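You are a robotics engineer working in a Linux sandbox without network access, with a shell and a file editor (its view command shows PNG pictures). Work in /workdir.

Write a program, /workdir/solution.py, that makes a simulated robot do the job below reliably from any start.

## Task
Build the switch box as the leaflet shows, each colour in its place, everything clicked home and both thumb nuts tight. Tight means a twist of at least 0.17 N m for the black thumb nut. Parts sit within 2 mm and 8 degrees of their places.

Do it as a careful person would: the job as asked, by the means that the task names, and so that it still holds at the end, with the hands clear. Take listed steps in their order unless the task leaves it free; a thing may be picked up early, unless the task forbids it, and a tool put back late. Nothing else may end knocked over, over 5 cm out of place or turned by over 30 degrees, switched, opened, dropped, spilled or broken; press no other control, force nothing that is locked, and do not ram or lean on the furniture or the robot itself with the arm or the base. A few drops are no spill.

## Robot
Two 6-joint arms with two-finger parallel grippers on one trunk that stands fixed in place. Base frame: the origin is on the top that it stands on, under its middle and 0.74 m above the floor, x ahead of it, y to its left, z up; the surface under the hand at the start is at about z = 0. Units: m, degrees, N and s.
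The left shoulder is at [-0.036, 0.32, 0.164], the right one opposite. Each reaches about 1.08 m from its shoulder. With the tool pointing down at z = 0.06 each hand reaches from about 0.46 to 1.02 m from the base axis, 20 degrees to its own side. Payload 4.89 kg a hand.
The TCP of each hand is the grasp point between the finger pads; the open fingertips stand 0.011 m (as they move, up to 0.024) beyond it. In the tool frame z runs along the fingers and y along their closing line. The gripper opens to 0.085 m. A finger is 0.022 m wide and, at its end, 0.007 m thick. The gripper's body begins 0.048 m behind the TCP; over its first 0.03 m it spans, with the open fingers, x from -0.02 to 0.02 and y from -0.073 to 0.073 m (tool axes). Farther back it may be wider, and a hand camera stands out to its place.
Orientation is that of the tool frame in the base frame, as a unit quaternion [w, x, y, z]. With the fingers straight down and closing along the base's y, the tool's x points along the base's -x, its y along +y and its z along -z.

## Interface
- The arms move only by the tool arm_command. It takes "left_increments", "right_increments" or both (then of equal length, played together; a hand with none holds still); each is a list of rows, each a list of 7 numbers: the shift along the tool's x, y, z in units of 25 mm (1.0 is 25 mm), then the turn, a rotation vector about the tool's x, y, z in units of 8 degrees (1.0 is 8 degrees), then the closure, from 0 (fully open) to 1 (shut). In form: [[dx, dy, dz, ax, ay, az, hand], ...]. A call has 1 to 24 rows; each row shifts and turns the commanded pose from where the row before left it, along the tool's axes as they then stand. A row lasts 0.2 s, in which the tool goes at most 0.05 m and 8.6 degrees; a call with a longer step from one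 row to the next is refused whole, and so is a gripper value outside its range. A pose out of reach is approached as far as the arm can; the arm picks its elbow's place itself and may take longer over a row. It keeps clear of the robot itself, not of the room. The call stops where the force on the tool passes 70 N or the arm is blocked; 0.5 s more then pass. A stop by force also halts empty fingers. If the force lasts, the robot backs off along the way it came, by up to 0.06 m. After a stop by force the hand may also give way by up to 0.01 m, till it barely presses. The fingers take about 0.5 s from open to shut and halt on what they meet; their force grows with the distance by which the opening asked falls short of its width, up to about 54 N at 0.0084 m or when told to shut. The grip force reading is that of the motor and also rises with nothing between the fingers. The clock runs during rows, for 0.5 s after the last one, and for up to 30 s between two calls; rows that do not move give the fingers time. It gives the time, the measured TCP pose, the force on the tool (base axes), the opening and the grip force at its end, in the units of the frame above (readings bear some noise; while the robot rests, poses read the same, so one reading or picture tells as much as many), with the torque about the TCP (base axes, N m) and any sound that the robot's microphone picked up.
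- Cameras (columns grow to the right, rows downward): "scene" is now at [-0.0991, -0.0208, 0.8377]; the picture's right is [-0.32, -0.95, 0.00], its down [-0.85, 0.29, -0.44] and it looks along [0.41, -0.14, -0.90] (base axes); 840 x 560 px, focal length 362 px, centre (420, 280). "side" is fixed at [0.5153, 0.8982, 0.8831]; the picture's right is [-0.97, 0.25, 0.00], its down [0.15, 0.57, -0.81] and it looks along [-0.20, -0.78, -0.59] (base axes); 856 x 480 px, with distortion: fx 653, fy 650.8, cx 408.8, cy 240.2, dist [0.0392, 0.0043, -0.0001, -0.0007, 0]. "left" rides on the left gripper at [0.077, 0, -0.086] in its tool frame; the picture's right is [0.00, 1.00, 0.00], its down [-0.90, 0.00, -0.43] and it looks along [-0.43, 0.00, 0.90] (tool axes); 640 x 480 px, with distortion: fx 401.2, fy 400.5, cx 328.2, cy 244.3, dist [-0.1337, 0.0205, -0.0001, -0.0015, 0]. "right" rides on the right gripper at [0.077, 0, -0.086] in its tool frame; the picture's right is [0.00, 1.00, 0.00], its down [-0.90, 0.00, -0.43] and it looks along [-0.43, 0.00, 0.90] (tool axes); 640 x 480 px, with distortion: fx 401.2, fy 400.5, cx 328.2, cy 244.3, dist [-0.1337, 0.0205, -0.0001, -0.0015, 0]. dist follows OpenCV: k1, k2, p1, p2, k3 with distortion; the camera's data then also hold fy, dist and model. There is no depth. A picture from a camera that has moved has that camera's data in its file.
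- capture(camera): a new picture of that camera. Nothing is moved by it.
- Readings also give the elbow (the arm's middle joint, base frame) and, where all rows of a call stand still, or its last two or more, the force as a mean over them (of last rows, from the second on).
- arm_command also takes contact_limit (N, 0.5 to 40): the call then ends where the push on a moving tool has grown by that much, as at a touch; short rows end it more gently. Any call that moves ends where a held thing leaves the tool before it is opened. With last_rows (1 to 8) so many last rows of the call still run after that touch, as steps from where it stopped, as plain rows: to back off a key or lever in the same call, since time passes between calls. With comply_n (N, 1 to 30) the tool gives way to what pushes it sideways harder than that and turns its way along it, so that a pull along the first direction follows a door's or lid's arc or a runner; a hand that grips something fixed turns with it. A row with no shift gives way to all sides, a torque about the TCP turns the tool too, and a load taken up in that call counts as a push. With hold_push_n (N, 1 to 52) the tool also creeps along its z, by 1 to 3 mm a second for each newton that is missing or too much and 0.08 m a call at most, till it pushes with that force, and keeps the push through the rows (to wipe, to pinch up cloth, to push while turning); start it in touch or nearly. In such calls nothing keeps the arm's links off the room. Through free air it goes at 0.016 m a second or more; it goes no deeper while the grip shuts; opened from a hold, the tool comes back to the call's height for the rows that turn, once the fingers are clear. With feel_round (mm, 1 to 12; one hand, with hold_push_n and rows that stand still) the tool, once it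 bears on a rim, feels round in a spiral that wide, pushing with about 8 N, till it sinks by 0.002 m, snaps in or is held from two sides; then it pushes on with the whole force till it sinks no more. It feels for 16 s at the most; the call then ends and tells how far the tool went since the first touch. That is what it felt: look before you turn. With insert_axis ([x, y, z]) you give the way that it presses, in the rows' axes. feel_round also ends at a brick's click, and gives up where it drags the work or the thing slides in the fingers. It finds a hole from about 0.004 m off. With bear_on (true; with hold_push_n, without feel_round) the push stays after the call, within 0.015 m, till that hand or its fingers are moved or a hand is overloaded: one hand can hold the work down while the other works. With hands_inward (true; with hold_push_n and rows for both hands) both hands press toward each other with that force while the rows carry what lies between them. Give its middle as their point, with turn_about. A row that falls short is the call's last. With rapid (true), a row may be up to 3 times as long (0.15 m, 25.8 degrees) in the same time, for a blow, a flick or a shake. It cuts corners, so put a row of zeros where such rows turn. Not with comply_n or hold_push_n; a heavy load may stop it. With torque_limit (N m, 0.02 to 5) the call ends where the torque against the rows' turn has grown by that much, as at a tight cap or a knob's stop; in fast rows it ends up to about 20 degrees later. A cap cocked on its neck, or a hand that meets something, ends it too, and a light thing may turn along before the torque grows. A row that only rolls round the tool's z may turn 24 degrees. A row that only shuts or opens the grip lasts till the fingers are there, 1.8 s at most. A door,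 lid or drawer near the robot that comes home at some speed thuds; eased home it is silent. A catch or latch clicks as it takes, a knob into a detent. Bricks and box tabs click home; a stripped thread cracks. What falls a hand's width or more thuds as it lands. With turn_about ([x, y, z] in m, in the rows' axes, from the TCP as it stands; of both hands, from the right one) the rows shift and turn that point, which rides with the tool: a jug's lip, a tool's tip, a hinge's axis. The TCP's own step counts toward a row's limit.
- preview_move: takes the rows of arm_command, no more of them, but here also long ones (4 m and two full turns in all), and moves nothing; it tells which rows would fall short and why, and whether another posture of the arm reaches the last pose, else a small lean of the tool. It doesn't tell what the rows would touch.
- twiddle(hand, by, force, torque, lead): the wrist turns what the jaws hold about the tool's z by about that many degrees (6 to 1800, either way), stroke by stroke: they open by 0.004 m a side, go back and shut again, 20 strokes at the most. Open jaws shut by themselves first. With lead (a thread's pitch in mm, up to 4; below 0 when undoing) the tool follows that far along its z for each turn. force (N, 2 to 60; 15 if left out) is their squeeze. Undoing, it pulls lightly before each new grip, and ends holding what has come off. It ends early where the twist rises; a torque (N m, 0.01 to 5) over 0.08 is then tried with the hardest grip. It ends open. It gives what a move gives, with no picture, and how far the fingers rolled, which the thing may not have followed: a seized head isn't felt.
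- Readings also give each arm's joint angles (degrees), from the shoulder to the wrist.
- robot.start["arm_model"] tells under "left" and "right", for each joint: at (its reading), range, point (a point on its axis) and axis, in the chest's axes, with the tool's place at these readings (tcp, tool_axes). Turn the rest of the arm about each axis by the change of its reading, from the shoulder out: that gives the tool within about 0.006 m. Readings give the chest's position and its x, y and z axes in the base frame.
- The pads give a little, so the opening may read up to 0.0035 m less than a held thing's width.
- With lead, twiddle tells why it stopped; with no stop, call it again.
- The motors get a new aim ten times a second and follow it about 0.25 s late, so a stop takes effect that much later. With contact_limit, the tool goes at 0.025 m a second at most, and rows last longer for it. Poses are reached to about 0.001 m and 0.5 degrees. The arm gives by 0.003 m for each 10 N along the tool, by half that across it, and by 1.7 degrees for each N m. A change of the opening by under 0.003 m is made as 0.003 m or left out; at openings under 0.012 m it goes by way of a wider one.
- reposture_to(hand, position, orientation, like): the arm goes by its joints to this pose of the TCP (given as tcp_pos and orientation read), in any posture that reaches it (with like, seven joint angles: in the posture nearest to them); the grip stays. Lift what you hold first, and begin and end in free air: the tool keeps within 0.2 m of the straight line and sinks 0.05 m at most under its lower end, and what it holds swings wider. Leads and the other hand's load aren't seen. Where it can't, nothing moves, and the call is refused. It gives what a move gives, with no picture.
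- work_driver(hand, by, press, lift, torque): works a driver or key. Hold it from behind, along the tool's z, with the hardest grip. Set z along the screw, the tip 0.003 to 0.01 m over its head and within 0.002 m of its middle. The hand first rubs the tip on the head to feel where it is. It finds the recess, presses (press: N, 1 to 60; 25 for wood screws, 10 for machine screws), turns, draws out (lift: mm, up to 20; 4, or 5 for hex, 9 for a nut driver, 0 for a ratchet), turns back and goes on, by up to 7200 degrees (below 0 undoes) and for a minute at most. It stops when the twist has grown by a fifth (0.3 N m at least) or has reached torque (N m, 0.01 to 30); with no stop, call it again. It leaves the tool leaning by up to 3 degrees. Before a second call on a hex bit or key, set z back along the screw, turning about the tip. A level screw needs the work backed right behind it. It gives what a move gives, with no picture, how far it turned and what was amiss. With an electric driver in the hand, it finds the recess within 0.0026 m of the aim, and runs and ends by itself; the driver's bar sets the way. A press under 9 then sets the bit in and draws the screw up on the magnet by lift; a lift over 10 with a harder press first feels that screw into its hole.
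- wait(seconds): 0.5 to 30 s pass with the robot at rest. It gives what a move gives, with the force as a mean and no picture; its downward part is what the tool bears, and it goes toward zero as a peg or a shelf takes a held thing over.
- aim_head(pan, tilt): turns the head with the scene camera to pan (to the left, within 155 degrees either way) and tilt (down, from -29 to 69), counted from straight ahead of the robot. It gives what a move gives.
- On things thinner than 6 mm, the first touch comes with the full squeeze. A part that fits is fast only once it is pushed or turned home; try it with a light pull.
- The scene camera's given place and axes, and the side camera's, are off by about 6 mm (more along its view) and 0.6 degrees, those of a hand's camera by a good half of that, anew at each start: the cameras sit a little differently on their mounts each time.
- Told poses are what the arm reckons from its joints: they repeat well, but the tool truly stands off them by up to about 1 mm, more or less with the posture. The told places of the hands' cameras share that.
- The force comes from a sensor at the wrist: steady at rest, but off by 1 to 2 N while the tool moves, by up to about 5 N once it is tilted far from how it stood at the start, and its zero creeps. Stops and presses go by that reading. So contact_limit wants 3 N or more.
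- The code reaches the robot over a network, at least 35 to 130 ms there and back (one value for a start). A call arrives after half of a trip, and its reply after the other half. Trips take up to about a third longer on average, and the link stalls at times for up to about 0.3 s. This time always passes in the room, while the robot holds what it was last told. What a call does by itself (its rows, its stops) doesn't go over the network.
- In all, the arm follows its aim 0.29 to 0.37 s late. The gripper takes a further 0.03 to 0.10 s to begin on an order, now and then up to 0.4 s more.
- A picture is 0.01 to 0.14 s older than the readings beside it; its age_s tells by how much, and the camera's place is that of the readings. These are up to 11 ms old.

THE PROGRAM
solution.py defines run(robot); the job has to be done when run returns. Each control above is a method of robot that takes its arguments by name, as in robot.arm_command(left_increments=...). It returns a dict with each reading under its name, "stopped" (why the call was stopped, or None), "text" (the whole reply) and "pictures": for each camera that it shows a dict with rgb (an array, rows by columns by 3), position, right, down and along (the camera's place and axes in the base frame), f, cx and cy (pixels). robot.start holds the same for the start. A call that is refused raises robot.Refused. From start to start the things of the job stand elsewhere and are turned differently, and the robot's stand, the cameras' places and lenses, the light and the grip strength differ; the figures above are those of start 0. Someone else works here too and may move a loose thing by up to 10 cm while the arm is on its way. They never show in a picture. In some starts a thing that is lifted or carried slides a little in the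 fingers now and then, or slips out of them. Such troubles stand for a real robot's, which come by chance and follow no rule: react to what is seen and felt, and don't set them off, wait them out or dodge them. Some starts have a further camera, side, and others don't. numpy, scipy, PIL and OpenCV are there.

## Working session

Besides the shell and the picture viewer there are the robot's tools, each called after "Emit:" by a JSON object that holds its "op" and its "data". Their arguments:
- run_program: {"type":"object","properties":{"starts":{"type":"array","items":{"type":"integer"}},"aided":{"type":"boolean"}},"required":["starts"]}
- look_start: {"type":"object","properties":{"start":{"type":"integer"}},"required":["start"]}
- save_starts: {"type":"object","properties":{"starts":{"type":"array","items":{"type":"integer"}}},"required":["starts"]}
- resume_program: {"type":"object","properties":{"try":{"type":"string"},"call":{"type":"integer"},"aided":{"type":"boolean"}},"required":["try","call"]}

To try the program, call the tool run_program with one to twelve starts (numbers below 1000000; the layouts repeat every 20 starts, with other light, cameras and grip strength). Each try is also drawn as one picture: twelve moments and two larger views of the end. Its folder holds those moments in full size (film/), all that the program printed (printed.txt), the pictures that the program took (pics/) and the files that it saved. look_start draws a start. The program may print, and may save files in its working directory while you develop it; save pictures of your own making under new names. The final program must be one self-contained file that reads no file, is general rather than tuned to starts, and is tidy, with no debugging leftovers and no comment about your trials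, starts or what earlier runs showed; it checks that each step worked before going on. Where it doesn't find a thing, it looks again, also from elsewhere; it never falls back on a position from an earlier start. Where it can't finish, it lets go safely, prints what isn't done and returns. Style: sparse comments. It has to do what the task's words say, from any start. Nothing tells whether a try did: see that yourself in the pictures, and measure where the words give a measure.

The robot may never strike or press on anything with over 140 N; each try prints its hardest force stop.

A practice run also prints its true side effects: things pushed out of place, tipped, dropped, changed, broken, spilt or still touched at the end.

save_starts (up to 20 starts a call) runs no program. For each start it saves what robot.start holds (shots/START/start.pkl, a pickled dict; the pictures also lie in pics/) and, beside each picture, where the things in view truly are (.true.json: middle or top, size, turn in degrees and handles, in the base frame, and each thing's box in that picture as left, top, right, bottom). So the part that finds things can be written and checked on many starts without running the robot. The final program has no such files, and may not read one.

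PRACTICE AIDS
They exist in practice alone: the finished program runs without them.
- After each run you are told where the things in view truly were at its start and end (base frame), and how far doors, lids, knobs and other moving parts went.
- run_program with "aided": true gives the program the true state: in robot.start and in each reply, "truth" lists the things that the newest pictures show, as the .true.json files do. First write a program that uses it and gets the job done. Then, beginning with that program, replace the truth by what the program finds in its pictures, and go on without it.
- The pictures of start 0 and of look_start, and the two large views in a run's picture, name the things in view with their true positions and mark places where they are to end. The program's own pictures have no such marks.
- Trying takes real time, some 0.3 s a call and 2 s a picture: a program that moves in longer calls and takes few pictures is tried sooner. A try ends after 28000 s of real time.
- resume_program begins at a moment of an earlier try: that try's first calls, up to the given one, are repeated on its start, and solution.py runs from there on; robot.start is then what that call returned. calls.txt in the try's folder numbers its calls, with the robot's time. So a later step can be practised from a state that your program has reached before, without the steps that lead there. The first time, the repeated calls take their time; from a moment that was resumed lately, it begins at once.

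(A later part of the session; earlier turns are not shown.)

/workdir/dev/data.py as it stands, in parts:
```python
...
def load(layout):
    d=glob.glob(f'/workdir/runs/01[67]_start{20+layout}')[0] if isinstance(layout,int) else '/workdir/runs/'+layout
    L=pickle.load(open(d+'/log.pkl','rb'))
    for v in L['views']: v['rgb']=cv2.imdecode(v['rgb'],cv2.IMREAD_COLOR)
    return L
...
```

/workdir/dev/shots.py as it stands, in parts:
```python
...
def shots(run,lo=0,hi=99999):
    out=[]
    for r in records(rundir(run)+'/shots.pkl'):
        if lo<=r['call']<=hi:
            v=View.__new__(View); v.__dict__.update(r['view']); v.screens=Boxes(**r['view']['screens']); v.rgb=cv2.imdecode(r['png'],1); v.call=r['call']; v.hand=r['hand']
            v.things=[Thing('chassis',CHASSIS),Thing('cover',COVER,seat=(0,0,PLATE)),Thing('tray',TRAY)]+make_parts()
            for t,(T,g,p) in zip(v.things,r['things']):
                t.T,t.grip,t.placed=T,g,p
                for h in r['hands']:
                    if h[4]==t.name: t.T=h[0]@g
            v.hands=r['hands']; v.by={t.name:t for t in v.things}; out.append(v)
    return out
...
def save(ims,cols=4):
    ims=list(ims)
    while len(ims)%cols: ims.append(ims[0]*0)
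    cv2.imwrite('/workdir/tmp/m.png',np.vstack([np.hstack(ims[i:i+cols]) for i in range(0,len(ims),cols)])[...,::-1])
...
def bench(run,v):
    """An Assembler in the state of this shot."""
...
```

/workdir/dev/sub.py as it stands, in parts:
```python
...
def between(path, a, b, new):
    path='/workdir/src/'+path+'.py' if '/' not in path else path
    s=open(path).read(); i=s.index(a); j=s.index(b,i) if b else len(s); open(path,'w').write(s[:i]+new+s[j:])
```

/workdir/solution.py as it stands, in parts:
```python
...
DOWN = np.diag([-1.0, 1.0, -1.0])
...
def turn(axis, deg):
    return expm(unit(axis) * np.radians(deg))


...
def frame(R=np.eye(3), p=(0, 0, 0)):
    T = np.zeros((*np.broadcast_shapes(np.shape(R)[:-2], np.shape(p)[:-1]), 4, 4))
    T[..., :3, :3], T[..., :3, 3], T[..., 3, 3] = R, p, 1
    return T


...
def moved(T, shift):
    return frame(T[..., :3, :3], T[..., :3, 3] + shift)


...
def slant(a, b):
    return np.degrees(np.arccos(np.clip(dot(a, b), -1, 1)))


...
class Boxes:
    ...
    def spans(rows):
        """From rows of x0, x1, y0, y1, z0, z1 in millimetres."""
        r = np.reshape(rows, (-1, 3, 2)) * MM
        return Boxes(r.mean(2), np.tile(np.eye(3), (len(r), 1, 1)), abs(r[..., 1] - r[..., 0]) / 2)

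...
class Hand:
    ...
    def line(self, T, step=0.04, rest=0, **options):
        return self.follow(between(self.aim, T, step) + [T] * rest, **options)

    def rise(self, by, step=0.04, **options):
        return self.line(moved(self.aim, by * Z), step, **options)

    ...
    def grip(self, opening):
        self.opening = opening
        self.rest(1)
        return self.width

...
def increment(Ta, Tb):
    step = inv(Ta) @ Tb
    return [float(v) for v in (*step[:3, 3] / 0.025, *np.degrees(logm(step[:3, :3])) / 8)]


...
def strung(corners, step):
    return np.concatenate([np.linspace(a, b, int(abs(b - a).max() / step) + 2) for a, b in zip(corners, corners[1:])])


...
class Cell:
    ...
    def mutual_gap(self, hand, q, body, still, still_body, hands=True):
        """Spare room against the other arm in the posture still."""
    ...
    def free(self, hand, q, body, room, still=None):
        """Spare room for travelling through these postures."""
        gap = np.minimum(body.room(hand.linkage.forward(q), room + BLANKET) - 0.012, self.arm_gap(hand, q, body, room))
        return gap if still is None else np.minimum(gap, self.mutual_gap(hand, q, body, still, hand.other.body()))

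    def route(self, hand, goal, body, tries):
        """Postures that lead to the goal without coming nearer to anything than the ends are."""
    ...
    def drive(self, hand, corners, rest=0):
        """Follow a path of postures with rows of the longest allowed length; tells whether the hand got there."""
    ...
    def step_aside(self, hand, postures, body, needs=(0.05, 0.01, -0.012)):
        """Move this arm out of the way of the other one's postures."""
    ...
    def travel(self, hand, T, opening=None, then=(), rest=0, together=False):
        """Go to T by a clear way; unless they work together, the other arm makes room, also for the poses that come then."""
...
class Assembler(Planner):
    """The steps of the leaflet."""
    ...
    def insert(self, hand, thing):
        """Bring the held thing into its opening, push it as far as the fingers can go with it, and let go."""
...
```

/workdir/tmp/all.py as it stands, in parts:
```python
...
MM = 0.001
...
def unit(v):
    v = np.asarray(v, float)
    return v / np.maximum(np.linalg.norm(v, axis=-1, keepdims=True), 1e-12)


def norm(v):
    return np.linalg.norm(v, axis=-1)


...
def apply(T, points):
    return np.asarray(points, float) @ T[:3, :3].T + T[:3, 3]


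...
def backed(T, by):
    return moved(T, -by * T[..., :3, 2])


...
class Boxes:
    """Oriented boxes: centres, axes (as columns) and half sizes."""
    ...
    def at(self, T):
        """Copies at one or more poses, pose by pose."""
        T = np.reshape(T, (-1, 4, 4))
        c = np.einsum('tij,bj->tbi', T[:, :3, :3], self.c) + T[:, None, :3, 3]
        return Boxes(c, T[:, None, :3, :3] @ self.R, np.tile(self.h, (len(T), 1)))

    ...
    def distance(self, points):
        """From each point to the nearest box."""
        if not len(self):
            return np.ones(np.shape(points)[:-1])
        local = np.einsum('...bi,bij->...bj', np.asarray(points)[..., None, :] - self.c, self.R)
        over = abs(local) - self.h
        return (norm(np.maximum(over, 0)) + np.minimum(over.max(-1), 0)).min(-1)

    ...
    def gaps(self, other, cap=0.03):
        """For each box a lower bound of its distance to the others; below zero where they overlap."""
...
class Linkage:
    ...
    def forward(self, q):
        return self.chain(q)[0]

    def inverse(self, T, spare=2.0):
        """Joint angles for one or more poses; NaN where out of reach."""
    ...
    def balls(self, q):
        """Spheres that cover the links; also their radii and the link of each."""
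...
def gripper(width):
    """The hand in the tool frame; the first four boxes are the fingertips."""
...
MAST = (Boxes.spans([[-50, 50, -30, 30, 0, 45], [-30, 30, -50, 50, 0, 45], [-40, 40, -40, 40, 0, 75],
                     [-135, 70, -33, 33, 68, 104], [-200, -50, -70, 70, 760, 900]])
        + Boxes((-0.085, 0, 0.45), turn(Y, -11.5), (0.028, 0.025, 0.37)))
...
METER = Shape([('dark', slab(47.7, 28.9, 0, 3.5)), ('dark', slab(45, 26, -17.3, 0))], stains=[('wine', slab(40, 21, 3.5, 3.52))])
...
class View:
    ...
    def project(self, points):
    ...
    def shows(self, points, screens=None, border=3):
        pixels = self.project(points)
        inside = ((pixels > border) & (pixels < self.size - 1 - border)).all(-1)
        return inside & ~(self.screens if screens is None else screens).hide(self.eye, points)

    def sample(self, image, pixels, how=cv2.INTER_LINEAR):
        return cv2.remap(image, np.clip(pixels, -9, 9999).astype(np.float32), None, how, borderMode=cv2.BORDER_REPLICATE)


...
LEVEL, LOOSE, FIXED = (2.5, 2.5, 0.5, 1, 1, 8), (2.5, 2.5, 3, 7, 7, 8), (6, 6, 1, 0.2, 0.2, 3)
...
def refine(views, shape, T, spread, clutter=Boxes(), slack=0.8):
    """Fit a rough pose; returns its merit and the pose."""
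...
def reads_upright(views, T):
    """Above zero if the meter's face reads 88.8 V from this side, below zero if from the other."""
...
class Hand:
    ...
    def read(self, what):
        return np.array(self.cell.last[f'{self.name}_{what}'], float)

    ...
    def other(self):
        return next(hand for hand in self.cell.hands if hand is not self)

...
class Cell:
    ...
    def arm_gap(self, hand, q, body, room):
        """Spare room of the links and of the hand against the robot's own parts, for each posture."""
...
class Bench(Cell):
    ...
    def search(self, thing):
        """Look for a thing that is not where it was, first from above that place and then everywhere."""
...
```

View /workdir/tmp/m.png

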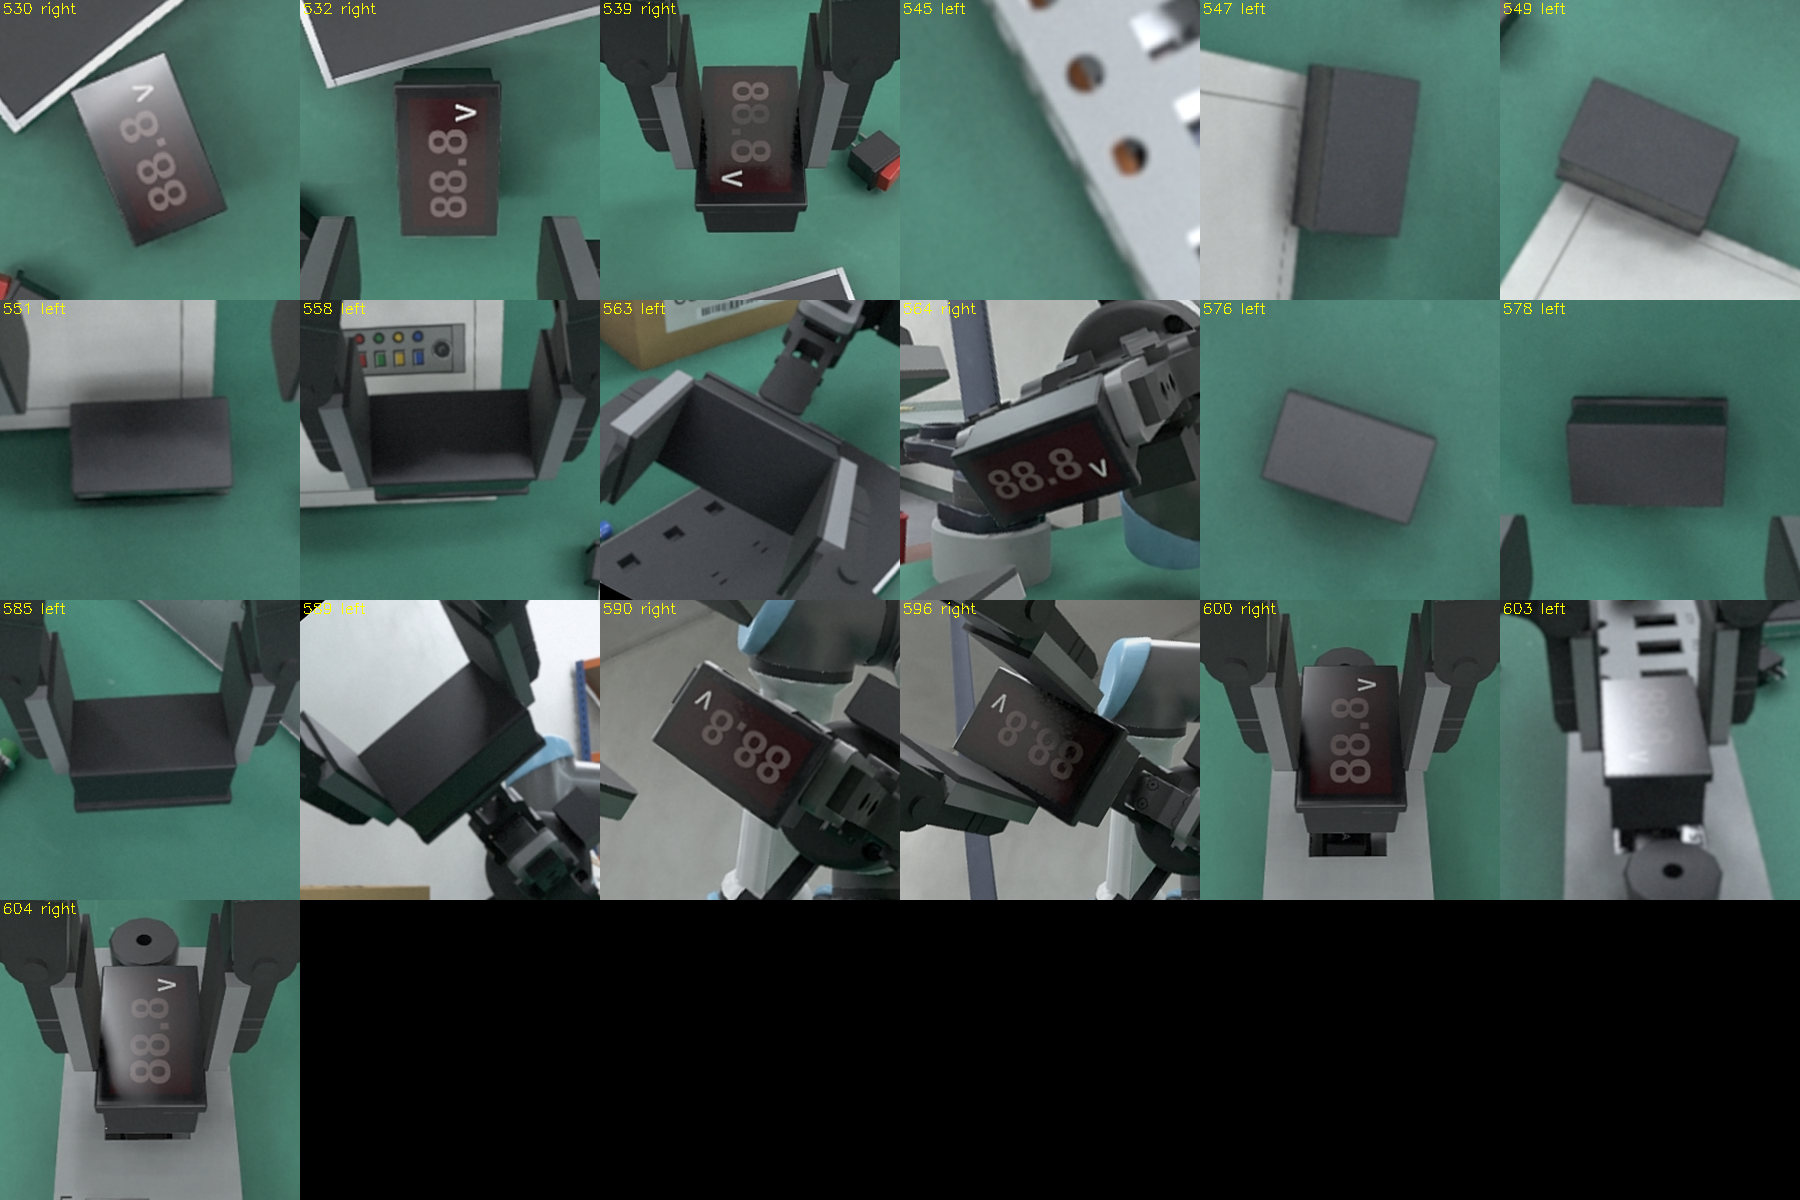

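```bash
cd /workdir; export OMP_NUM_THREADS=1 OPENBLAS_NUM_THREADS=1; cat > tmp/t_face2.py <<'E'
exec(open('/workdir/dev/shots.py').read())
import os,re
for d in sorted(glob.glob('/workdir/runs/03[67]_*')):
    run=os.path.basename(d); log=open(d+'/log.txt').read()
    a=re.search(r'#(\d+) ===== meter',log); b=re.search(r'#(\d+) ===== red rocker',log)
    if not a: continue
    out=[]
    for v in shots(run,int(a[1]),int(b[1]) if b else int(a[1])+40):
        m=v.by['meter']
        if m.T is None or m.placed: continue
        own=any(h[4]=='meter' and n==v.hand for h,n in zip(v.hands,('left','right')))
        out.append('%s%.2f(%.1f)'%('H' if own else 'o' if m.grip is not None else '',reads_upright([v],m.T),unit(v.eye-m.T[:3,3])@m.T[:3,2]))
    print(run,' '.join(out))
E
python3 tmp/t_face2.py
cat > tmp/t_guard.py <<'E'
exec(open('/workdir/dev/shots.py').read())
v=shots('037_start99',459,459)[-1]; b=bench('037_start99',v); L,R=b.hands
for target,back in (([70.6,47.3,68.65,115.94,90.02,155.88],.008),([63.66,59.24,50.14,76.3,57.57,39.45],.042)):
    T=backed(L.linkage.forward(np.array(target)),back); q=L.linkage.inverse(T)[None]
    for still in ([30,-12,70,58,90,0],[85,-38,96,58,90,0],[-70,-38,96,58,90,0]):
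        still=np.array(still,float)
        places,radii,link=L.linkage.balls(q); theirs=R.linkage.balls(still)[0]
        G=(norm(places[0][:,None]-theirs)-radii[:,None]-radii)
        i,j=np.unravel_index(G.argmin(),G.shape)
        local=(theirs-T[:3,3])@T[:3,:3]; D=gripper(.04).distance(local)-radii
        k=D.argmin(); per=[Boxes.distance(gripper(.04)[[n]],local[k][None])[0]-radii[k] for n in range(len(gripper(.04)))]
        print('links',link[i],link[j],'%.1f'%(G.min()*1e3),places[0][i]*1e3,theirs[j]*1e3,'| body',link[k],'%.1f'%(D.min()*1e3),'box',np.argmin(per),theirs[k]*1e3,'own %.1f'%(b.arm_gap(L,q,gripper(.04),Boxes())[0]*1e3), 'mast links %.1f'%(1e3*(MAST.distance(places[0,link>2])-radii[link>2]).min()))
E
python3 tmp/t_guard.py
```

```text
036_start80 0.62(1.0) 0.73(1.0) H0.75(1.0) 0.68(1.0) -0.00(0.9) H0.57(0.8) H0.24(0.8) o0.26(0.6) H0.24(0.8)
036_start81 -0.65(1.0) 0.18(0.9) H0.74(0.8) H0.78(0.8) o0.00(0.3) H0.78(0.8)
036_start82 -0.47(1.0) -0.11(0.9) H0.42(0.8) H0.50(0.8) o0.00(0.5) H0.51(0.8)
036_start83 0.56(1.0) 0.72(0.9) H0.77(0.8) H0.76(0.8) o0.33(0.2) H0.74(0.8)
036_start84 0.72(1.0) 0.41(0.9) H0.59(0.8) H0.80(0.8) o0.00(0.3) H0.76(0.8)
036_start85 0.75(0.9) 0.76(0.9) H0.73(0.8) -0.09(1.0) -0.08(-1.0) -0.08(-0.9) 0.00(-0.7) -0.06(-0.8) -0.12(-0.9) -0.10(-1.0) -0.08(-0.8) -0.12(-0.9) 0.00(-0.6) 0.00(-0.6)
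036_start86 0.79(1.0) 0.10(0.9) H-0.02(0.8) 0.72(1.0) 0.76(0.9) H0.77(0.8) H0.80(0.8) o0.13(0.2) H0.80(0.8)
036_start87 -0.47(1.0) 0.79(0.9) H0.71(0.8) H0.73(0.8) o0.00(0.3) H0.76(0.8)
036_start88 0.75(1.0) 0.77(0.9) H0.74(0.8) H0.75(0.8) o0.00(0.5) H0.78(0.8)
036_start89 0.71(1.0) 0.74(0.9) H0.76(0.8) H0.77(0.8) o0.00(0.2) H0.77(0.8)
036_start93 -0.56(1.0) 0.72(0.9) H0.82(0.8) H0.76(0.8) o0.58(0.6) H0.78(0.8)
036_start94 -0.72(1.0) 0.54(0.9) H0.37(0.8) H0.48(0.8) o0.00(0.3) H0.38(0.8)
037_start100 0.71(1.0) 0.73(1.0) H0.75(0.9) 0.59(1.0) 0.69(0.9) H0.59(0.8) H0.22(0.8) o0.39(0.5) H0.29(0.8)
037_start105 0.69(0.9) 0.75(0.9) H0.74(0.8) H0.76(0.8) o0.00(0.3) H0.77(0.8)
037_start109 0.70(1.0) 0.81(0.9) H0.76(0.8) H0.81(0.8) o0.37(0.2) H0.79(0.8)
037_start114 -0.78(1.0) 0.78(0.9) H0.55(0.8) H0.65(0.8) o0.00(0.3) H0.60(0.8)
037_start90 0.64(1.0) 0.76(0.9) H0.66(0.8) 0.15(1.0) 0.06(-1.0) -0.06(-1.0) 0.10(-0.8) H-0.02(-0.7) H-0.02(-0.8) o-0.20(0.9) 0.14(-1.0) 0.09(-0.9) H-0.05(-0.9) H0.01(-0.9) o-0.61(0.9) H-0.49(0.8) H-0.79(0.8) o-0.16(0.6) H-0.69(0.8)
037_start91 0.57(1.0) -0.19(0.9) H-0.37(0.8) H0.29(0.8) o0.46(0.6) H0.77(0.8)
037_start92 -0.53(1.0) -0.05(0.9) H0.17(0.8) H0.69(0.8) o0.20(0.6) H0.69(0.8)
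037_start95 -0.07(1.0) 0.71(0.9) H0.43(0.8) H0.63(0.8) o0.00(0.4) H0.56(0.8)
037_start96 0.21(1.0) 0.72(0.9) H0.59(0.8) -0.01(1.0) 0.23(-1.0) -0.07(-1.0) -0.08(-1.0) -0.14(-0.9) 0.10(-1.0) -0.04(-0.9) 0.07(-1.0) 0.19(-0.9) H-0.24(-0.8) H0.09(-0.8) o-0.03(0.9) H0.16(0.8) H0.25(0.8) o0.00(0.4) H0.26(0.8)
037_start97 -0.75(1.0) 0.66(0.9) H0.58(0.8) H0.78(0.8) o0.49(0.5) H0.79(0.8)
037_start98 0.45(1.0) 0.43(0.9) H0.28(0.8) H0.75(0.8) o0.00(0.3) H0.74(0.8)
037_start99 -0.69(1.0) 0.64(0.9) 0.52(1.0) 0.62(1.0) 0.39(1.0) 0.21(0.9) 0.41(1.0)
links 8 1 30.7 [ 187.69 -346.12  188.78] [  60.  -420.2  184.1] | body 1 14.8 box 8 [  60.   -420.2   146.07] own 4.6 mast links 16.6
links 8 1 30.7 [ 187.69 -346.12  188.78] [  60.  -420.2  184.1] | body 1 14.8 box 8 [  60.   -420.2   146.07] own 4.6 mast links 16.6
links 7 3 -94.1 [ 165.52 -283.26  288.79] [ 157.13 -283.58  285.89] | body 2 -84.4 box 12 [ 200.95 -368.9   164.1 ] own 4.6 mast links 16.6
links 8 1 94.5 [ 263.5  -363.33  155.8 ] [  60.   -420.2   146.07] | body 0 23.2 box 2 [  60.  -420.2   20. ] own 22.0 mast links 61.5
links 8 1 94.5 [ 263.5  -363.33  155.8 ] [  60.   -420.2   146.07] | body 0 23.2 box 2 [  60.  -420.2   20. ] own 22.0 mast links 61.5
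links 8 2 -48.7 [ 263.5  -363.33  155.8 ] [ 200.95 -368.9   164.1 ] | body 3 -66.8 box 14 [ 181.54 -350.65  194.55] own 22.0 mast links 61.5
```

```bash
cd /workdir; export OMP_NUM_THREADS=1 OPENBLAS_NUM_THREADS=1; cat > tmp/t_face3.py <<'E'
exec(open('/workdir/dev/shots.py').read())
import os,re
faces=[]
grid = np.dstack([*np.meshgrid(np.linspace(-22, 22, 176), np.linspace(10, -10, 80)), np.full((80, 176), 3.5)]) * MM
for d in sorted(glob.glob('/workdir/runs/03[0-7]_*')):
    run=os.path.basename(d)
    if not os.path.exists(d+'/shots.pkl'): continue
    log=open(d+'/log.txt').read()
    a=re.search(r'#(\d+) ===== meter',log); b=re.search(r'#(\d+) ===== red rocker',log)
    if not a: continue
    try: vs=shots(run,int(a[1]),int(b[1]) if b else int(a[1])+40)
    except Exception as e: continue
    for v in vs:
        m=v.by['meter']
        if m.T is None or m.placed: continue
        T=m.T
        if m.grip is None:
            merit,T=refine([v],METER,T,LOOSE)
            if merit<.3: continue
        if unit(v.eye-T[:3,3])@T[:3,2]<.5 or not v.shows(apply(T,grid[8:-8:9,8:-8:9])).all(): continue
        faces.append((run[:3]+run[9:],v.call,m.grip is not None,reads_upright([v],T),v.sample(v.colour,v.project(apply(T,grid)))))
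pickle.dump(faces,open('tmp/faces.pkl','wb'))
print(len(faces))
ims=[]
for run,c,h,r,f in sorted(faces,key=lambda f:abs(f[3]))[:48]:
    im=np.clip(255*(f/3)**.6,0,255).astype(np.uint8).copy(); im=cv2.resize(im,None,fx=1.4,fy=1.4); cv2.putText(im,'%s %d %s %.2f'%(run,c,'H'*h,r),(2,12),0,.45,(255,255,0),1); ims.append(im)
save(ims,6)
E
python3 tmp/t_face3.py
```

```text
193
```

View /workdir/tmp/m.png

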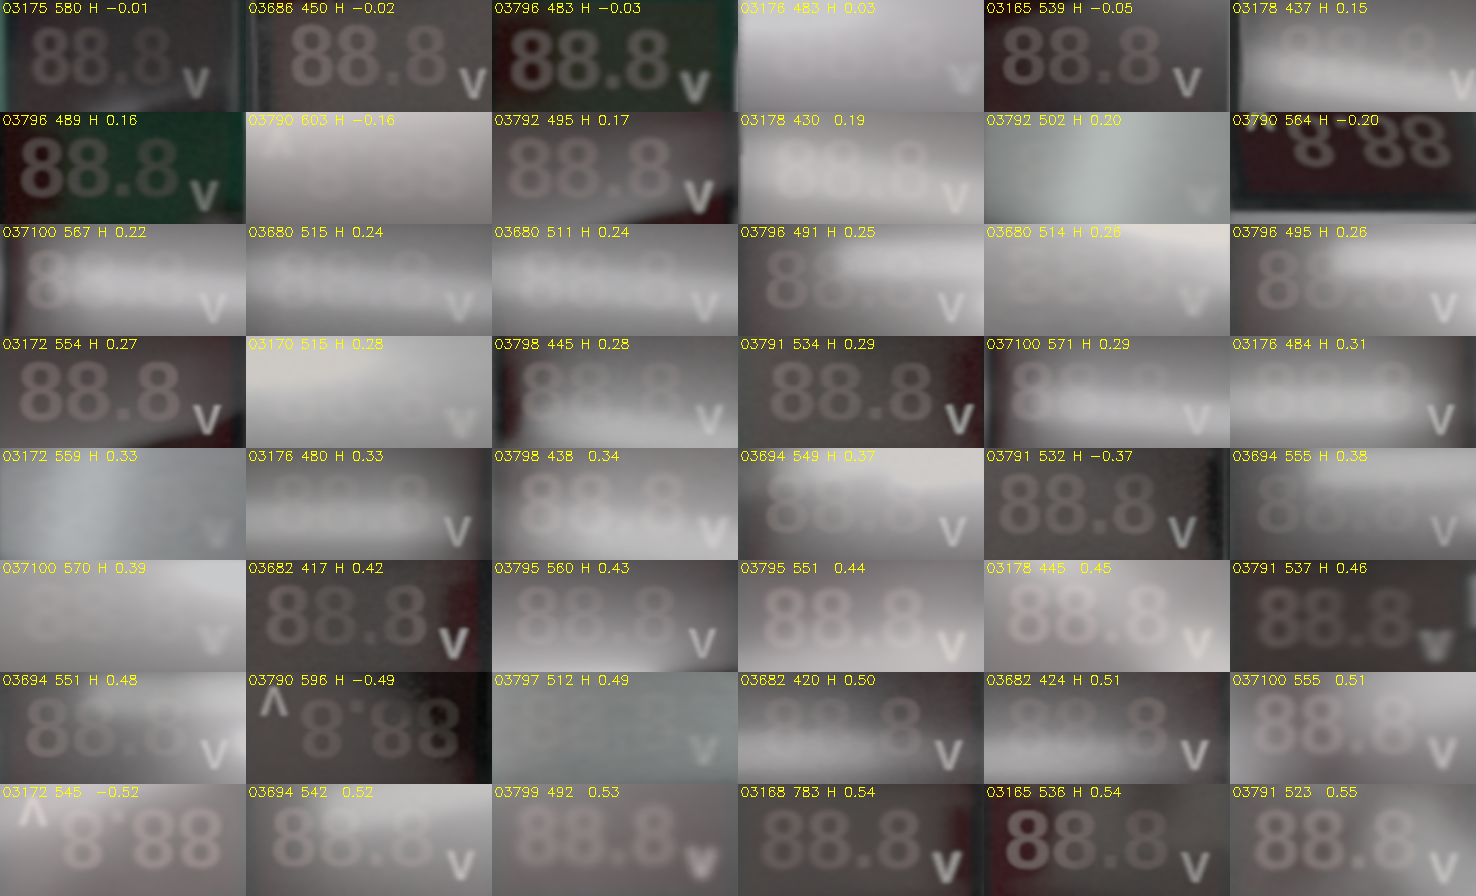

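```bash
cd /workdir; export OMP_NUM_THREADS=1 OPENBLAS_NUM_THREADS=1; cat > tmp/t_face4.py <<'E'
import pickle,cv2,numpy as np,itertools
faces=pickle.load(open('tmp/faces.pkl','rb'))
# truth: sign of old score unless known exceptions
wrong={('03175',580),('03686',450),('03796',483),('03165',539),('03791',532)}
truth=np.array([1 if (r,c) in wrong else np.sign(s) for r,c,h,s,f in faces])
def text(vw):
    t=np.zeros((64,160),np.float32)
    for x,y in itertools.product((27,59,107),(21,42)): cv2.ellipse(t,(x,y),(11,10),0,0,360,1.0,5)
    cv2.polylines(t,[np.array([(135,39),(144,59),(153,39)])],False,vw,4); return t
for mode,vw,(a,b) in itertools.product(('dog','hat','hatc'),(2.,3.),((1.5,4),(2,6),(3,9))):
    def detail(im):
        im=cv2.GaussianBlur(im,(0,0),a)
        if mode=='dog': return im-cv2.GaussianBlur(im,(0,0),b)
        h=cv2.morphologyEx(im,cv2.MORPH_TOPHAT,np.ones((int(b*2+5)|1,)*2))
        return h if mode=='hat' else np.sqrt(h)
    t=detail(text(vw))[4:-2,8:-4]
    out=[]
    for r,c,h,s,f in faces:
        d=detail(f.sum(-1).astype(np.float32))
        out.append(cv2.matchTemplate(d,t,cv2.TM_CCOEFF_NORMED).max()-cv2.matchTemplate(d[::-1,::-1].copy(),t,cv2.TM_CCOEFF_NORMED).max())
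    m=np.array(out)*truth; k=np.argsort(m)
    print(mode,vw,a,b,m[k[:8]].round(2),'med %.2f'%np.median(m),[faces[i][:2] for i in k[:2]])
E
python3 tmp/t_face4.py
```

```text
dog 2.0 1.5 4 [0.01 0.04 0.1  0.16 0.17 0.17 0.18 0.18] med 0.35 [('03680', 509), ('03790', 564)]
dog 2.0 2 6 [0.03 0.05 0.05 0.17 0.17 0.18 0.2  0.2 ] med 0.32 [('03790', 564), ('03680', 509)]
dog 2.0 3 9 [0.04 0.13 0.14 0.14 0.18 0.19 0.2  0.21] med 0.35 [('03790', 564), ('03796', 491)]
dog 3.0 1.5 4 [0.03 0.15 0.17 0.19 0.19 0.2  0.22 0.23] med 0.41 [('03790', 564), ('03680', 509)]
dog 3.0 2 6 [0.02 0.15 0.16 0.18 0.2  0.2  0.22 0.23] med 0.38 [('03790', 564), ('03680', 509)]
dog 3.0 3 9 [0.09 0.16 0.17 0.18 0.22 0.24 0.24 0.24] med 0.42 [('03790', 564), ('03687', 480)]
hat 2.0 1.5 4 [0.15 0.21 0.24 0.25 0.25 0.27 0.28 0.29] med 0.41 [('03790', 564), ('03680', 509)]
hat 2.0 2 6 [0.21 0.21 0.24 0.25 0.25 0.25 0.26 0.27] med 0.42 [('03694', 555), ('03790', 564)]
hat 2.0 3 9 [-0.09 -0.08  0.13  0.14  0.14  0.14  0.16  0.16] med 0.46 [('03796', 495), ('03796', 491)]
hat 3.0 1.5 4 [0.17 0.18 0.22 0.27 0.27 0.28 0.28 0.29] med 0.48 [('03687', 480), ('03790', 564)]
hat 3.0 2 6 [0.19 0.25 0.26 0.29 0.29 0.29 0.3  0.3 ] med 0.50 [('03687', 480), ('03790', 564)]
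hat 3.0 3 9 [-0.02 -0.02  0.2   0.2   0.21  0.22  0.22  0.24] med 0.58 [('03796', 495), ('03796', 491)]
hatc 2.0 1.5 4 [0.15 0.18 0.18 0.18 0.2  0.2  0.2  0.21] med 0.38 [('03680', 500), ('03792', 502)]
hatc 2.0 2 6 [0.11 0.14 0.17 0.18 0.18 0.18 0.19 0.19] med 0.39 [('03694', 555), ('03680', 500)]
hatc 2.0 3 9 [-0.06 -0.06  0.02  0.02  0.06  0.08  0.1   0.11] med 0.40 [('03796', 495), ('03796', 491)]
hatc 3.0 1.5 4 [0.19 0.19 0.21 0.22 0.24 0.25 0.26 0.26] med 0.39 [('03680', 500), ('03790', 564)]
hatc 3.0 2 6 [0.15 0.19 0.19 0.2  0.2  0.23 0.24 0.24] med 0.41 [('03694', 555), ('03796', 491)]
hatc 3.0 3 9 [-0.05 -0.04  0.08  0.1   0.1   0.12  0.13  0.13] med 0.44 [('03796', 491), ('03796', 495)]
```

```bash
cd /workdir; export OMP_NUM_THREADS=1 OPENBLAS_NUM_THREADS=1; cat dev/sub.py; cat > tmp/e1.py <<'E'
import sys; sys.path.insert(0,'/workdir/dev')
from sub import *
between('e_find','def reads_upright','def make_parts','''def reads_backward(views, T):
    """Whether the meter's face, as far as these pictures show it, has its 88.8 V the other way round."""
    text = np.zeros((64, 160), np.float32)
    for x, y in itertools.product((27, 59, 107), (21, 42)):
        cv2.ellipse(text, (x, y), (11, 10), 0, 0, 360, 1.0, 5)
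    cv2.polylines(text, [np.array([(135, 39), (144, 59), (153, 39)])], False, 3.0, 4)
    grid = apply(T, np.dstack([*np.meshgrid(np.linspace(-22, 22, 176), np.linspace(10, -10, 80)), np.full((80, 176), 3.5)]) * MM)

    def strokes(image):
        return cv2.morphologyEx(cv2.GaussianBlur(image, (0, 0), 2), cv2.MORPH_TOPHAT, np.ones((17, 17)))

    def match(face):
        return cv2.matchTemplate(strokes(face), strokes(text)[4:-2, 8:-4], cv2.TM_CCOEFF_NORMED).max()

    faces = [view.sample(view.colour, view.project(grid)).sum(-1) for view in views
             if slant(unit(view.eye - T[:3, 3]), T[:3, 2]) < 65 and view.shows(grid[8:-8:9, 8:-8:9]).mean() > 0.9]
    return sum(match(face) - match(cv2.flip(face, -1)) for face in faces) < -0.1


''')
E
python3 tmp/e1.py; sed -n '/^def reads_backward/,/^def make_parts/p' src/e_find.py | tail -8; grep -n reads_upright src/*.py dev/*.py
cat > dev/x_guard2.py <<'E'


def run(robot):
    import pickle,re
    b=Assembler(robot); L,R=b.hands; rng=np.random.default_rng(3); out=[]
    b.furniture=Boxes.spans([[660,900,-1500,1500,0,1500],[450,700,-900,900,0,270]])
    for h in b.hands:
        x,_,z=h.aim[:3,3]; h.rise(max(.33-z,0)); h.line(moved(h.aim,min(.52-x,0)*X))
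    for hand,home,centre,n in ((L,(0.27,-0.25,0.25),R.linkage.base,130),(L,(0.25,0.0,0.25),np.zeros(3),50),(R,(0.3,-0.35,0.25),R.linkage.base,70),(R,(0.25,-0.1,0.25),np.zeros(3),50)):
        o=hand.other
        b.step_aside(hand,strung([o.joints,np.array([55,-12,70,58,90,0.])],8),o.body())
        if c:=b.route(o,np.array([55,-12,70,58,90,0.]),o.body(),100): b.drive(o,c)
        b.travel(hand,frame(DOWN,home),together=True)
        k=0
        for _ in range(20000):
            if k>=n: break
            if k%10==0 and abs(hand.width-(w:=[.02,.04,.085][k//10%3]))>.005: hand.grip(w)
            body=hand.body()
            way=turn(Z,rng.uniform(-100,100))@X
            Rm=turn(Z,rng.uniform(0,360))@DOWN@turn(Y,rng.choice([0,0,15,-15,30,-30,45]))
            T=frame(Rm,centre*[1,1,0]+way*rng.uniform(.06,.2)+Z*rng.uniform(.02,.05))
            S=moved(backed(T,rng.uniform(0,.06)),way*.06)
            poses=np.array(between(S,T,norm(S[:3,3]-T[:3,3])/16.5)); q=hand.linkage.inverse(poses)
            if not np.isfinite(q).all(): continue
            g=np.minimum(b.arm_gap(hand,q,body,Boxes()),b.mutual_gap(hand,q,body,o.joints,o.body()))
            if not(g[0]>.012 and -.035<g[-1]<-.012): continue
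            lead=np.linspace(hand.joints,q[0],7)[1:-1]
            if b.free(hand,lead,body,Boxes(),o.joints).min()<-.02: continue
            chain=[hand.aim,*hand.linkage.forward(lead),*poses]
            try: r=robot.preview_move(**{hand.name+'_increments':[increment(a,c)+[float(np.clip(1-hand.opening/.085,0,1))] for a,c in zip(chain,chain[1:])]})
            except robot.Refused as e: print(e); continue
            out.append((hand.name,q,hand.width,o.joints,o.width,r['text'])); k+=1
        pickle.dump(out,open('guard.pkl','wb'))
    print(len(out))
E
cp solution.py tmp/prev_solution.py; dev/build.sh dev/x_guard2.py
```

```text
def sub(path, old, new, n=1):
    path='/workdir/src/'+path+'.py' if '/' not in path else path
    s=open(path).read(); assert s.count(old)>=1, (path, old); open(path,'w').write(s.replace(old,new,n))
def between(path, a, b, new):
    path='/workdir/src/'+path+'.py' if '/' not in path else path
    s=open(path).read(); i=s.index(a); j=s.index(b,i) if b else len(s); open(path,'w').write(s[:i]+new+s[j:])
        return cv2.matchTemplate(strokes(face), strokes(text)[4:-2, 8:-4], cv2.TM_CCOEFF_NORMED).max()

    faces = [view.sample(view.colour, view.project(grid)).sum(-1) for view in views
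             if slant(unit(view.eye - T[:3, 3]), T[:3, 2]) < 65 and view.shows(grid[8:-8:9, 8:-8:9]).mean() > 0.9]
    return sum(match(face) - match(cv2.flip(face, -1)) for face in faces) < -0.1


def make_parts():
src/g_bench.py:214:        if thing.kind == 'meter' and reads_upright([view], thing.T) < 0:
src/i_job.py:97:        if thing.kind == 'meter' and reads_upright([first, last], thing.T) < 0:
dev/fake.py:48:reads_upright=lambda *a:1
2172 solution.py
```

Emit:
{"op": "run_program", "data": {"starts": [99]}}

```text
start 99: the program ran to its end; ended at 119 s after 344 calls; force stops 0; side effects: none; picture: runs/039_start99/film.png
truly, at the start (base frame, m): steel chassis middle [0.305, 0.04, 0.036], turned -90.0 degrees; grey cover middle [0.319, 0.251, 0.028], turned 158.0 degrees; brown blade fuse middle [0.376, 0.132, 0.002], turned -40.0 degrees; red blade fuse middle [0.207, -0.274, 0.002], turned 90.0 degrees; blue blade fuse middle [0.444, -0.276, 0.002], turned -80.0 degrees; yellow blade fuse middle [0.467, -0.23, 0.002], turned -72.0 degrees; plug-in relay middle [0.363, -0.396, 0.008], turned -44.0 degrees; black thumb nut middle [0.422, -0.341, 0.008], turned 4.0 degrees; black thumb nut middle [0.409, -0.101, 0.008], turned 8.0 degrees; panel voltmeter middle [0.188, -0.346, 0.011], turned -95.0 degrees; red rocker switch middle [0.413, 0.033, 0.007], turned 173.0 degrees; green rocker switch middle [0.462, 0.1, 0.007], turned 134.0 degrees; yellow rocker switch middle [0.374, -0.028, 0.007], turned 115.0 degrees; blue rocker switch middle [0.163, -0.205, 0.007], turned 98.0 degrees; red pilot lamp middle [0.267, -0.36, 0.006], turned -69.0 degrees; green pilot lamp middle [0.428, -0.169, 0.006], turned 168.0 degrees
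truly, at the end (base frame, m): steel chassis middle [0.305, 0.04, 0.036], turned -90.0 degrees; grey cover middle [0.319, 0.251, 0.028], turned 158.0 degrees; brown blade fuse middle [0.376, 0.132, 0.002], turned -40.0 degrees; red blade fuse middle [0.207, -0.274, 0.002], turned 90.0 degrees; blue blade fuse middle [0.444, -0.276, 0.002], turned -80.0 degrees; yellow blade fuse middle [0.467, -0.23, 0.002], turned -72.0 degrees; plug-in relay middle [0.363, -0.396, 0.008], turned -44.0 degrees; black thumb nut middle [0.422, -0.341, 0.008], turned 4.0 degrees; black thumb nut middle [0.409, -0.101, 0.008], turned 8.0 degrees; panel voltmeter middle [0.188, -0.346, 0.011], turned -95.0 degrees; red rocker switch middle [0.413, 0.033, 0.007], turned 173.0 degrees; green rocker switch middle [0.462, 0.1, 0.007], turned 134.0 degrees; yellow rocker switch middle [0.374, -0.028, 0.007], turned 115.0 degrees; blue rocker switch middle [0.163, -0.205, 0.007], turned 98.0 degrees; red pilot lamp middle [0.267, -0.36, 0.006], turned -69.0 degrees; green pilot lamp middle [0.428, -0.169, 0.006], turned 168.0 degrees
300
```

```bash
cd /workdir; export OMP_NUM_THREADS=1 OPENBLAS_NUM_THREADS=1; cat > tmp/t_guard2.py <<'E'
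exec(open('/workdir/dev/shots.py').read())
import re
v=shots('037_start99',459,459)[-1]; b=bench('037_start99',v); H={h.name:h for h in b.hands}
data=pickle.load(open('runs/039_start99/guard.pkl','rb'))
def parts(hand,q,w,still):
    body=gripper(w); places,radii,link=hand.linkage.balls(q); theirs=hand.other.linkage.balls(still)[0]; T=hand.linkage.forward(q)
    out={}
    G=norm(places[:,None]-theirs)-radii[:,None]-radii; i,j=np.unravel_index(G.argmin(),G.shape); out['L%d-o%d'%(link[i],link[j])]=G.min()-.025
    for nm,P,lim,mg in (('o',theirs,9,.015),('s',places,6,.016)):
        local=(P-T[:3,3])@T[:3,:3]
        D=np.array([body[[n]].distance(local)-radii for n in range(len(body))])[:,link<lim]; i,j=np.unravel_index(D.argmin(),D.shape); out['B%d-%s%d z%.0f'%(i,nm,link[j],apply(T,body.c[i])[2]*1e3)]=D.min()-mg
    g=body.at(T).gaps(MAST,.1); out['B%d-mast'%g.argmin()]=g.min()-.008
    D=(MAST.distance(places)-radii)[link>2]; out['L%d-mast'%link[link>2][D.argmin()]]=D.min()-.012
    for near, far in ((link < 4, link > 5), (link == 5, link == 8)):
        A=norm(places[near,None]-places[None,far])-radii[near,None]-radii[far]; i,j=np.unravel_index(A.argmin(),A.shape); out['L%d-s%d'%(link[far][j],link[near][i])]=A.min()-.008
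    return sorted(out.items(),key=lambda kv:kv[1])
rows=[];ok=0;early=0
for name,q,w,still,ow,text in data:
    m=re.search(r'\(row (\d+): ([^;]*)',text)
    if not m: ok+=1; continue
    k=int(m[1])-6
    if k<1: early+=1; print('early',m[0],[(a,round(c*1e3)) for a,c in parts(H[name],q[0],w,still)[:2]]); continue
    p=parts(H[name],q[k],w,still); p0=parts(H[name],q[k-1],w,still)
    rows.append((p[0][1],p0[0][1],name,p[0][0],p[1][0],p[1][1],m[2][-14:],w))
print(ok,early,len(rows))
for r in sorted(rows,key=lambda r:-r[0])[:70]: print('%.0f %.0f %s %s | %s %.0f %s w%.0f'%(r[0]*1e3,r[1]*1e3,r[2],r[3],r[4],r[5]*1e3,r[6],r[7]*1e3))
print(np.percentile([r[0]*1e3 for r in rows],[0,10,25,50,75,90]))
E
python3 tmp/t_guard2.py
```

```text
97 0 203
12 18 right B1-s0 z59 | L8-s5 54 e robot's body w20
10 15 left B1-o0 z57 | L4-mast 48 e robot's body w40
10 14 left B1-o0 z60 | L4-mast 35 e robot's body w85
10 15 right B1-s0 z54 | L8-s5 54 e robot's body w40
10 14 right B1-s1 z61 | L8-s5 54 e robot's body w85
9 14 left B0-o0 z57 | L4-mast 42 e robot's body w85
9 12 left B6-o1 z70 | L4-mast 42 e robot's body w20
7 12 left B8-o1 z74 | L4-mast 39 e robot's body w20
7 11 left B6-o1 z89 | L4-mast 20 e robot's body w40
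7 12 left B1-o0 z38 | L4-mast 38 e robot's body w20
7 12 right B1-s0 z39 | L8-s5 56 e robot's body w20
7 12 left B1-o0 z54 | L8-s5 55 e robot's body w40
7 10 left B6-o1 z98 | L4-mast 31 e robot's body w40
6 10 left B0-o0 z50 | L8-o1 26 e robot's body w85
5 9 left B1-o0 z44 | L4-mast 32 e robot's body w85
5 8 left B8-o1 z75 | L4-mast 15 e robot's body w40
4 9 right B1-s0 z43 | L8-s5 55 e robot's body w20
4 10 right B1-s0 z50 | L8-s5 53 e robot's body w85
3 9 right B14-s2 z179 | L8-s5 56 e robot's body w85
3 8 left B0-o0 z36 | L4-mast 33 e robot's body w40
3 7 left B6-o1 z103 | L4-mast 19 e robot's body w85
3 9 left B0-o0 z48 | L6-mast 12 e robot's body w20
3 7 left B6-o1 z116 | L4-mast 33 e robot's body w85
2 7 left B3-o0 z34 | L4-mast 39 e robot's body w20
2 8 right B1-s0 z57 | L8-s5 51 e robot's body w20
2 6 left B8-o1 z111 | L4-mast 25 e robot's body w20
2 5 left B3-o0 z49 | L4-mast 33 e robot's body w85
2 6 left B6-o1 z111 | L4-mast 23 e robot's body w85
2 5 left B8-o1 z80 | L4-mast 28 e robot's body w40
1 5 left B8-o1 z100 | L4-mast 18 e robot's body w85
1 5 left B8-o1 z97 | L4-mast 24 e robot's body w40
1 5 left B8-o1 z100 | L4-mast 5 e robot's body w40
1 5 left B8-o1 z110 | L4-mast 11 e robot's body w85
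1 7 right B1-s0 z34 | L8-s5 56 e robot's body w20
1 6 left B0-o0 z33 | L4-mast 40 e robot's body w20
0 5 right B1-s0 z33 | L8-s5 53 e robot's body w40
-0 3 right B1-s0 z55 | L8-s5 52 e robot's body w85
-0 5 right B1-s0 z52 | L8-s5 56 e robot's body w40
-1 3 left B14-o1 z157 | L4-mast 33 e robot's body w40
-1 3 right B1-s0 z38 | L8-mast 48 e robot's body w40
-2 1 left B8-o1 z78 | L4-mast 4 e robot's body w20
-3 2 right B1-s0 z32 | L8-s5 56 e robot's body w40
-3 1 left B0-o0 z29 | L4-mast 54 e robot's body w40
-3 2 right B1-s0 z28 | L8-s5 55 e robot's body w40
-4 1 right B14-s2 z165 | L8-s5 59 e robot's body w40
-4 -1 left B6-o1 z80 | L4-mast -2 e robot's body w20
-4 -1 left B6-o1 z78 | L4-mast 1 e robot's body w20
-5 -1 left B8-o1 z91 | L8-o1 1 e robot's body w40
-5 -0 right B13-s2 z162 | L8-s2 38 e robot's body w85
-5 -1 left B8-o1 z129 | L4-mast 3 e robot's body w85
-5 -1 right B13-s2 z163 | L8-s2 38 e robot's body w20
-5 -1 left B8-o1 z109 | L8-o1 10 e robot's body w40
-5 -2 left B1-o0 z50 | L4-mast 31 e robot's body w85
-5 -2 left B14-o2 z142 | L8-o2 15  the other arm w20
-6 -2 left B0-o0 z23 | L4-mast 21 e robot's body w20
-6 -1 right B1-s0 z40 | L8-s5 54 e robot's body w85
-6 -2 left B3-o0 z37 | L4-mast 21 e robot's body w20
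-6 -3 left L8-o1 | B13-o1 z142 -6 e robot's body w85
-6 -3 left B8-o1 z103 | L8-o2 2 e robot's body w40
-6 -3 left B13-o1 z154 | L8-o1 11 e robot's body w20
-6 -3 left B0-o0 z28 | L4-mast 29 e robot's body w40
-7 -2 left B14-o1 z177 | L4-mast 37 e robot's body w40
-7 -3 left B8-o1 z76 | L4-mast 20 e robot's body w20
-7 -3 left B6-o1 z130 | L4-mast 24 e robot's body w85
-8 -4 left B6-o1 z93 | L8-o1 14 e robot's body w40
-8 -4 left B8-o1 z99 | L8-o1 9 e robot's body w40
-8 -3 right B14-s2 z172 | L8-s5 61 e robot's body w40
-8 -4 left B6-o1 z96 | L8-o1 -7 e robot's body w20
-8 -4 left B1-o0 z20 | L4-mast 33 e robot's body w20
-8 -4 left B8-o1 z96 | L8-o1 20 e robot's body w20
[-35.2  -22.39 -17.2  -11.66  -5.08   3.22]
```

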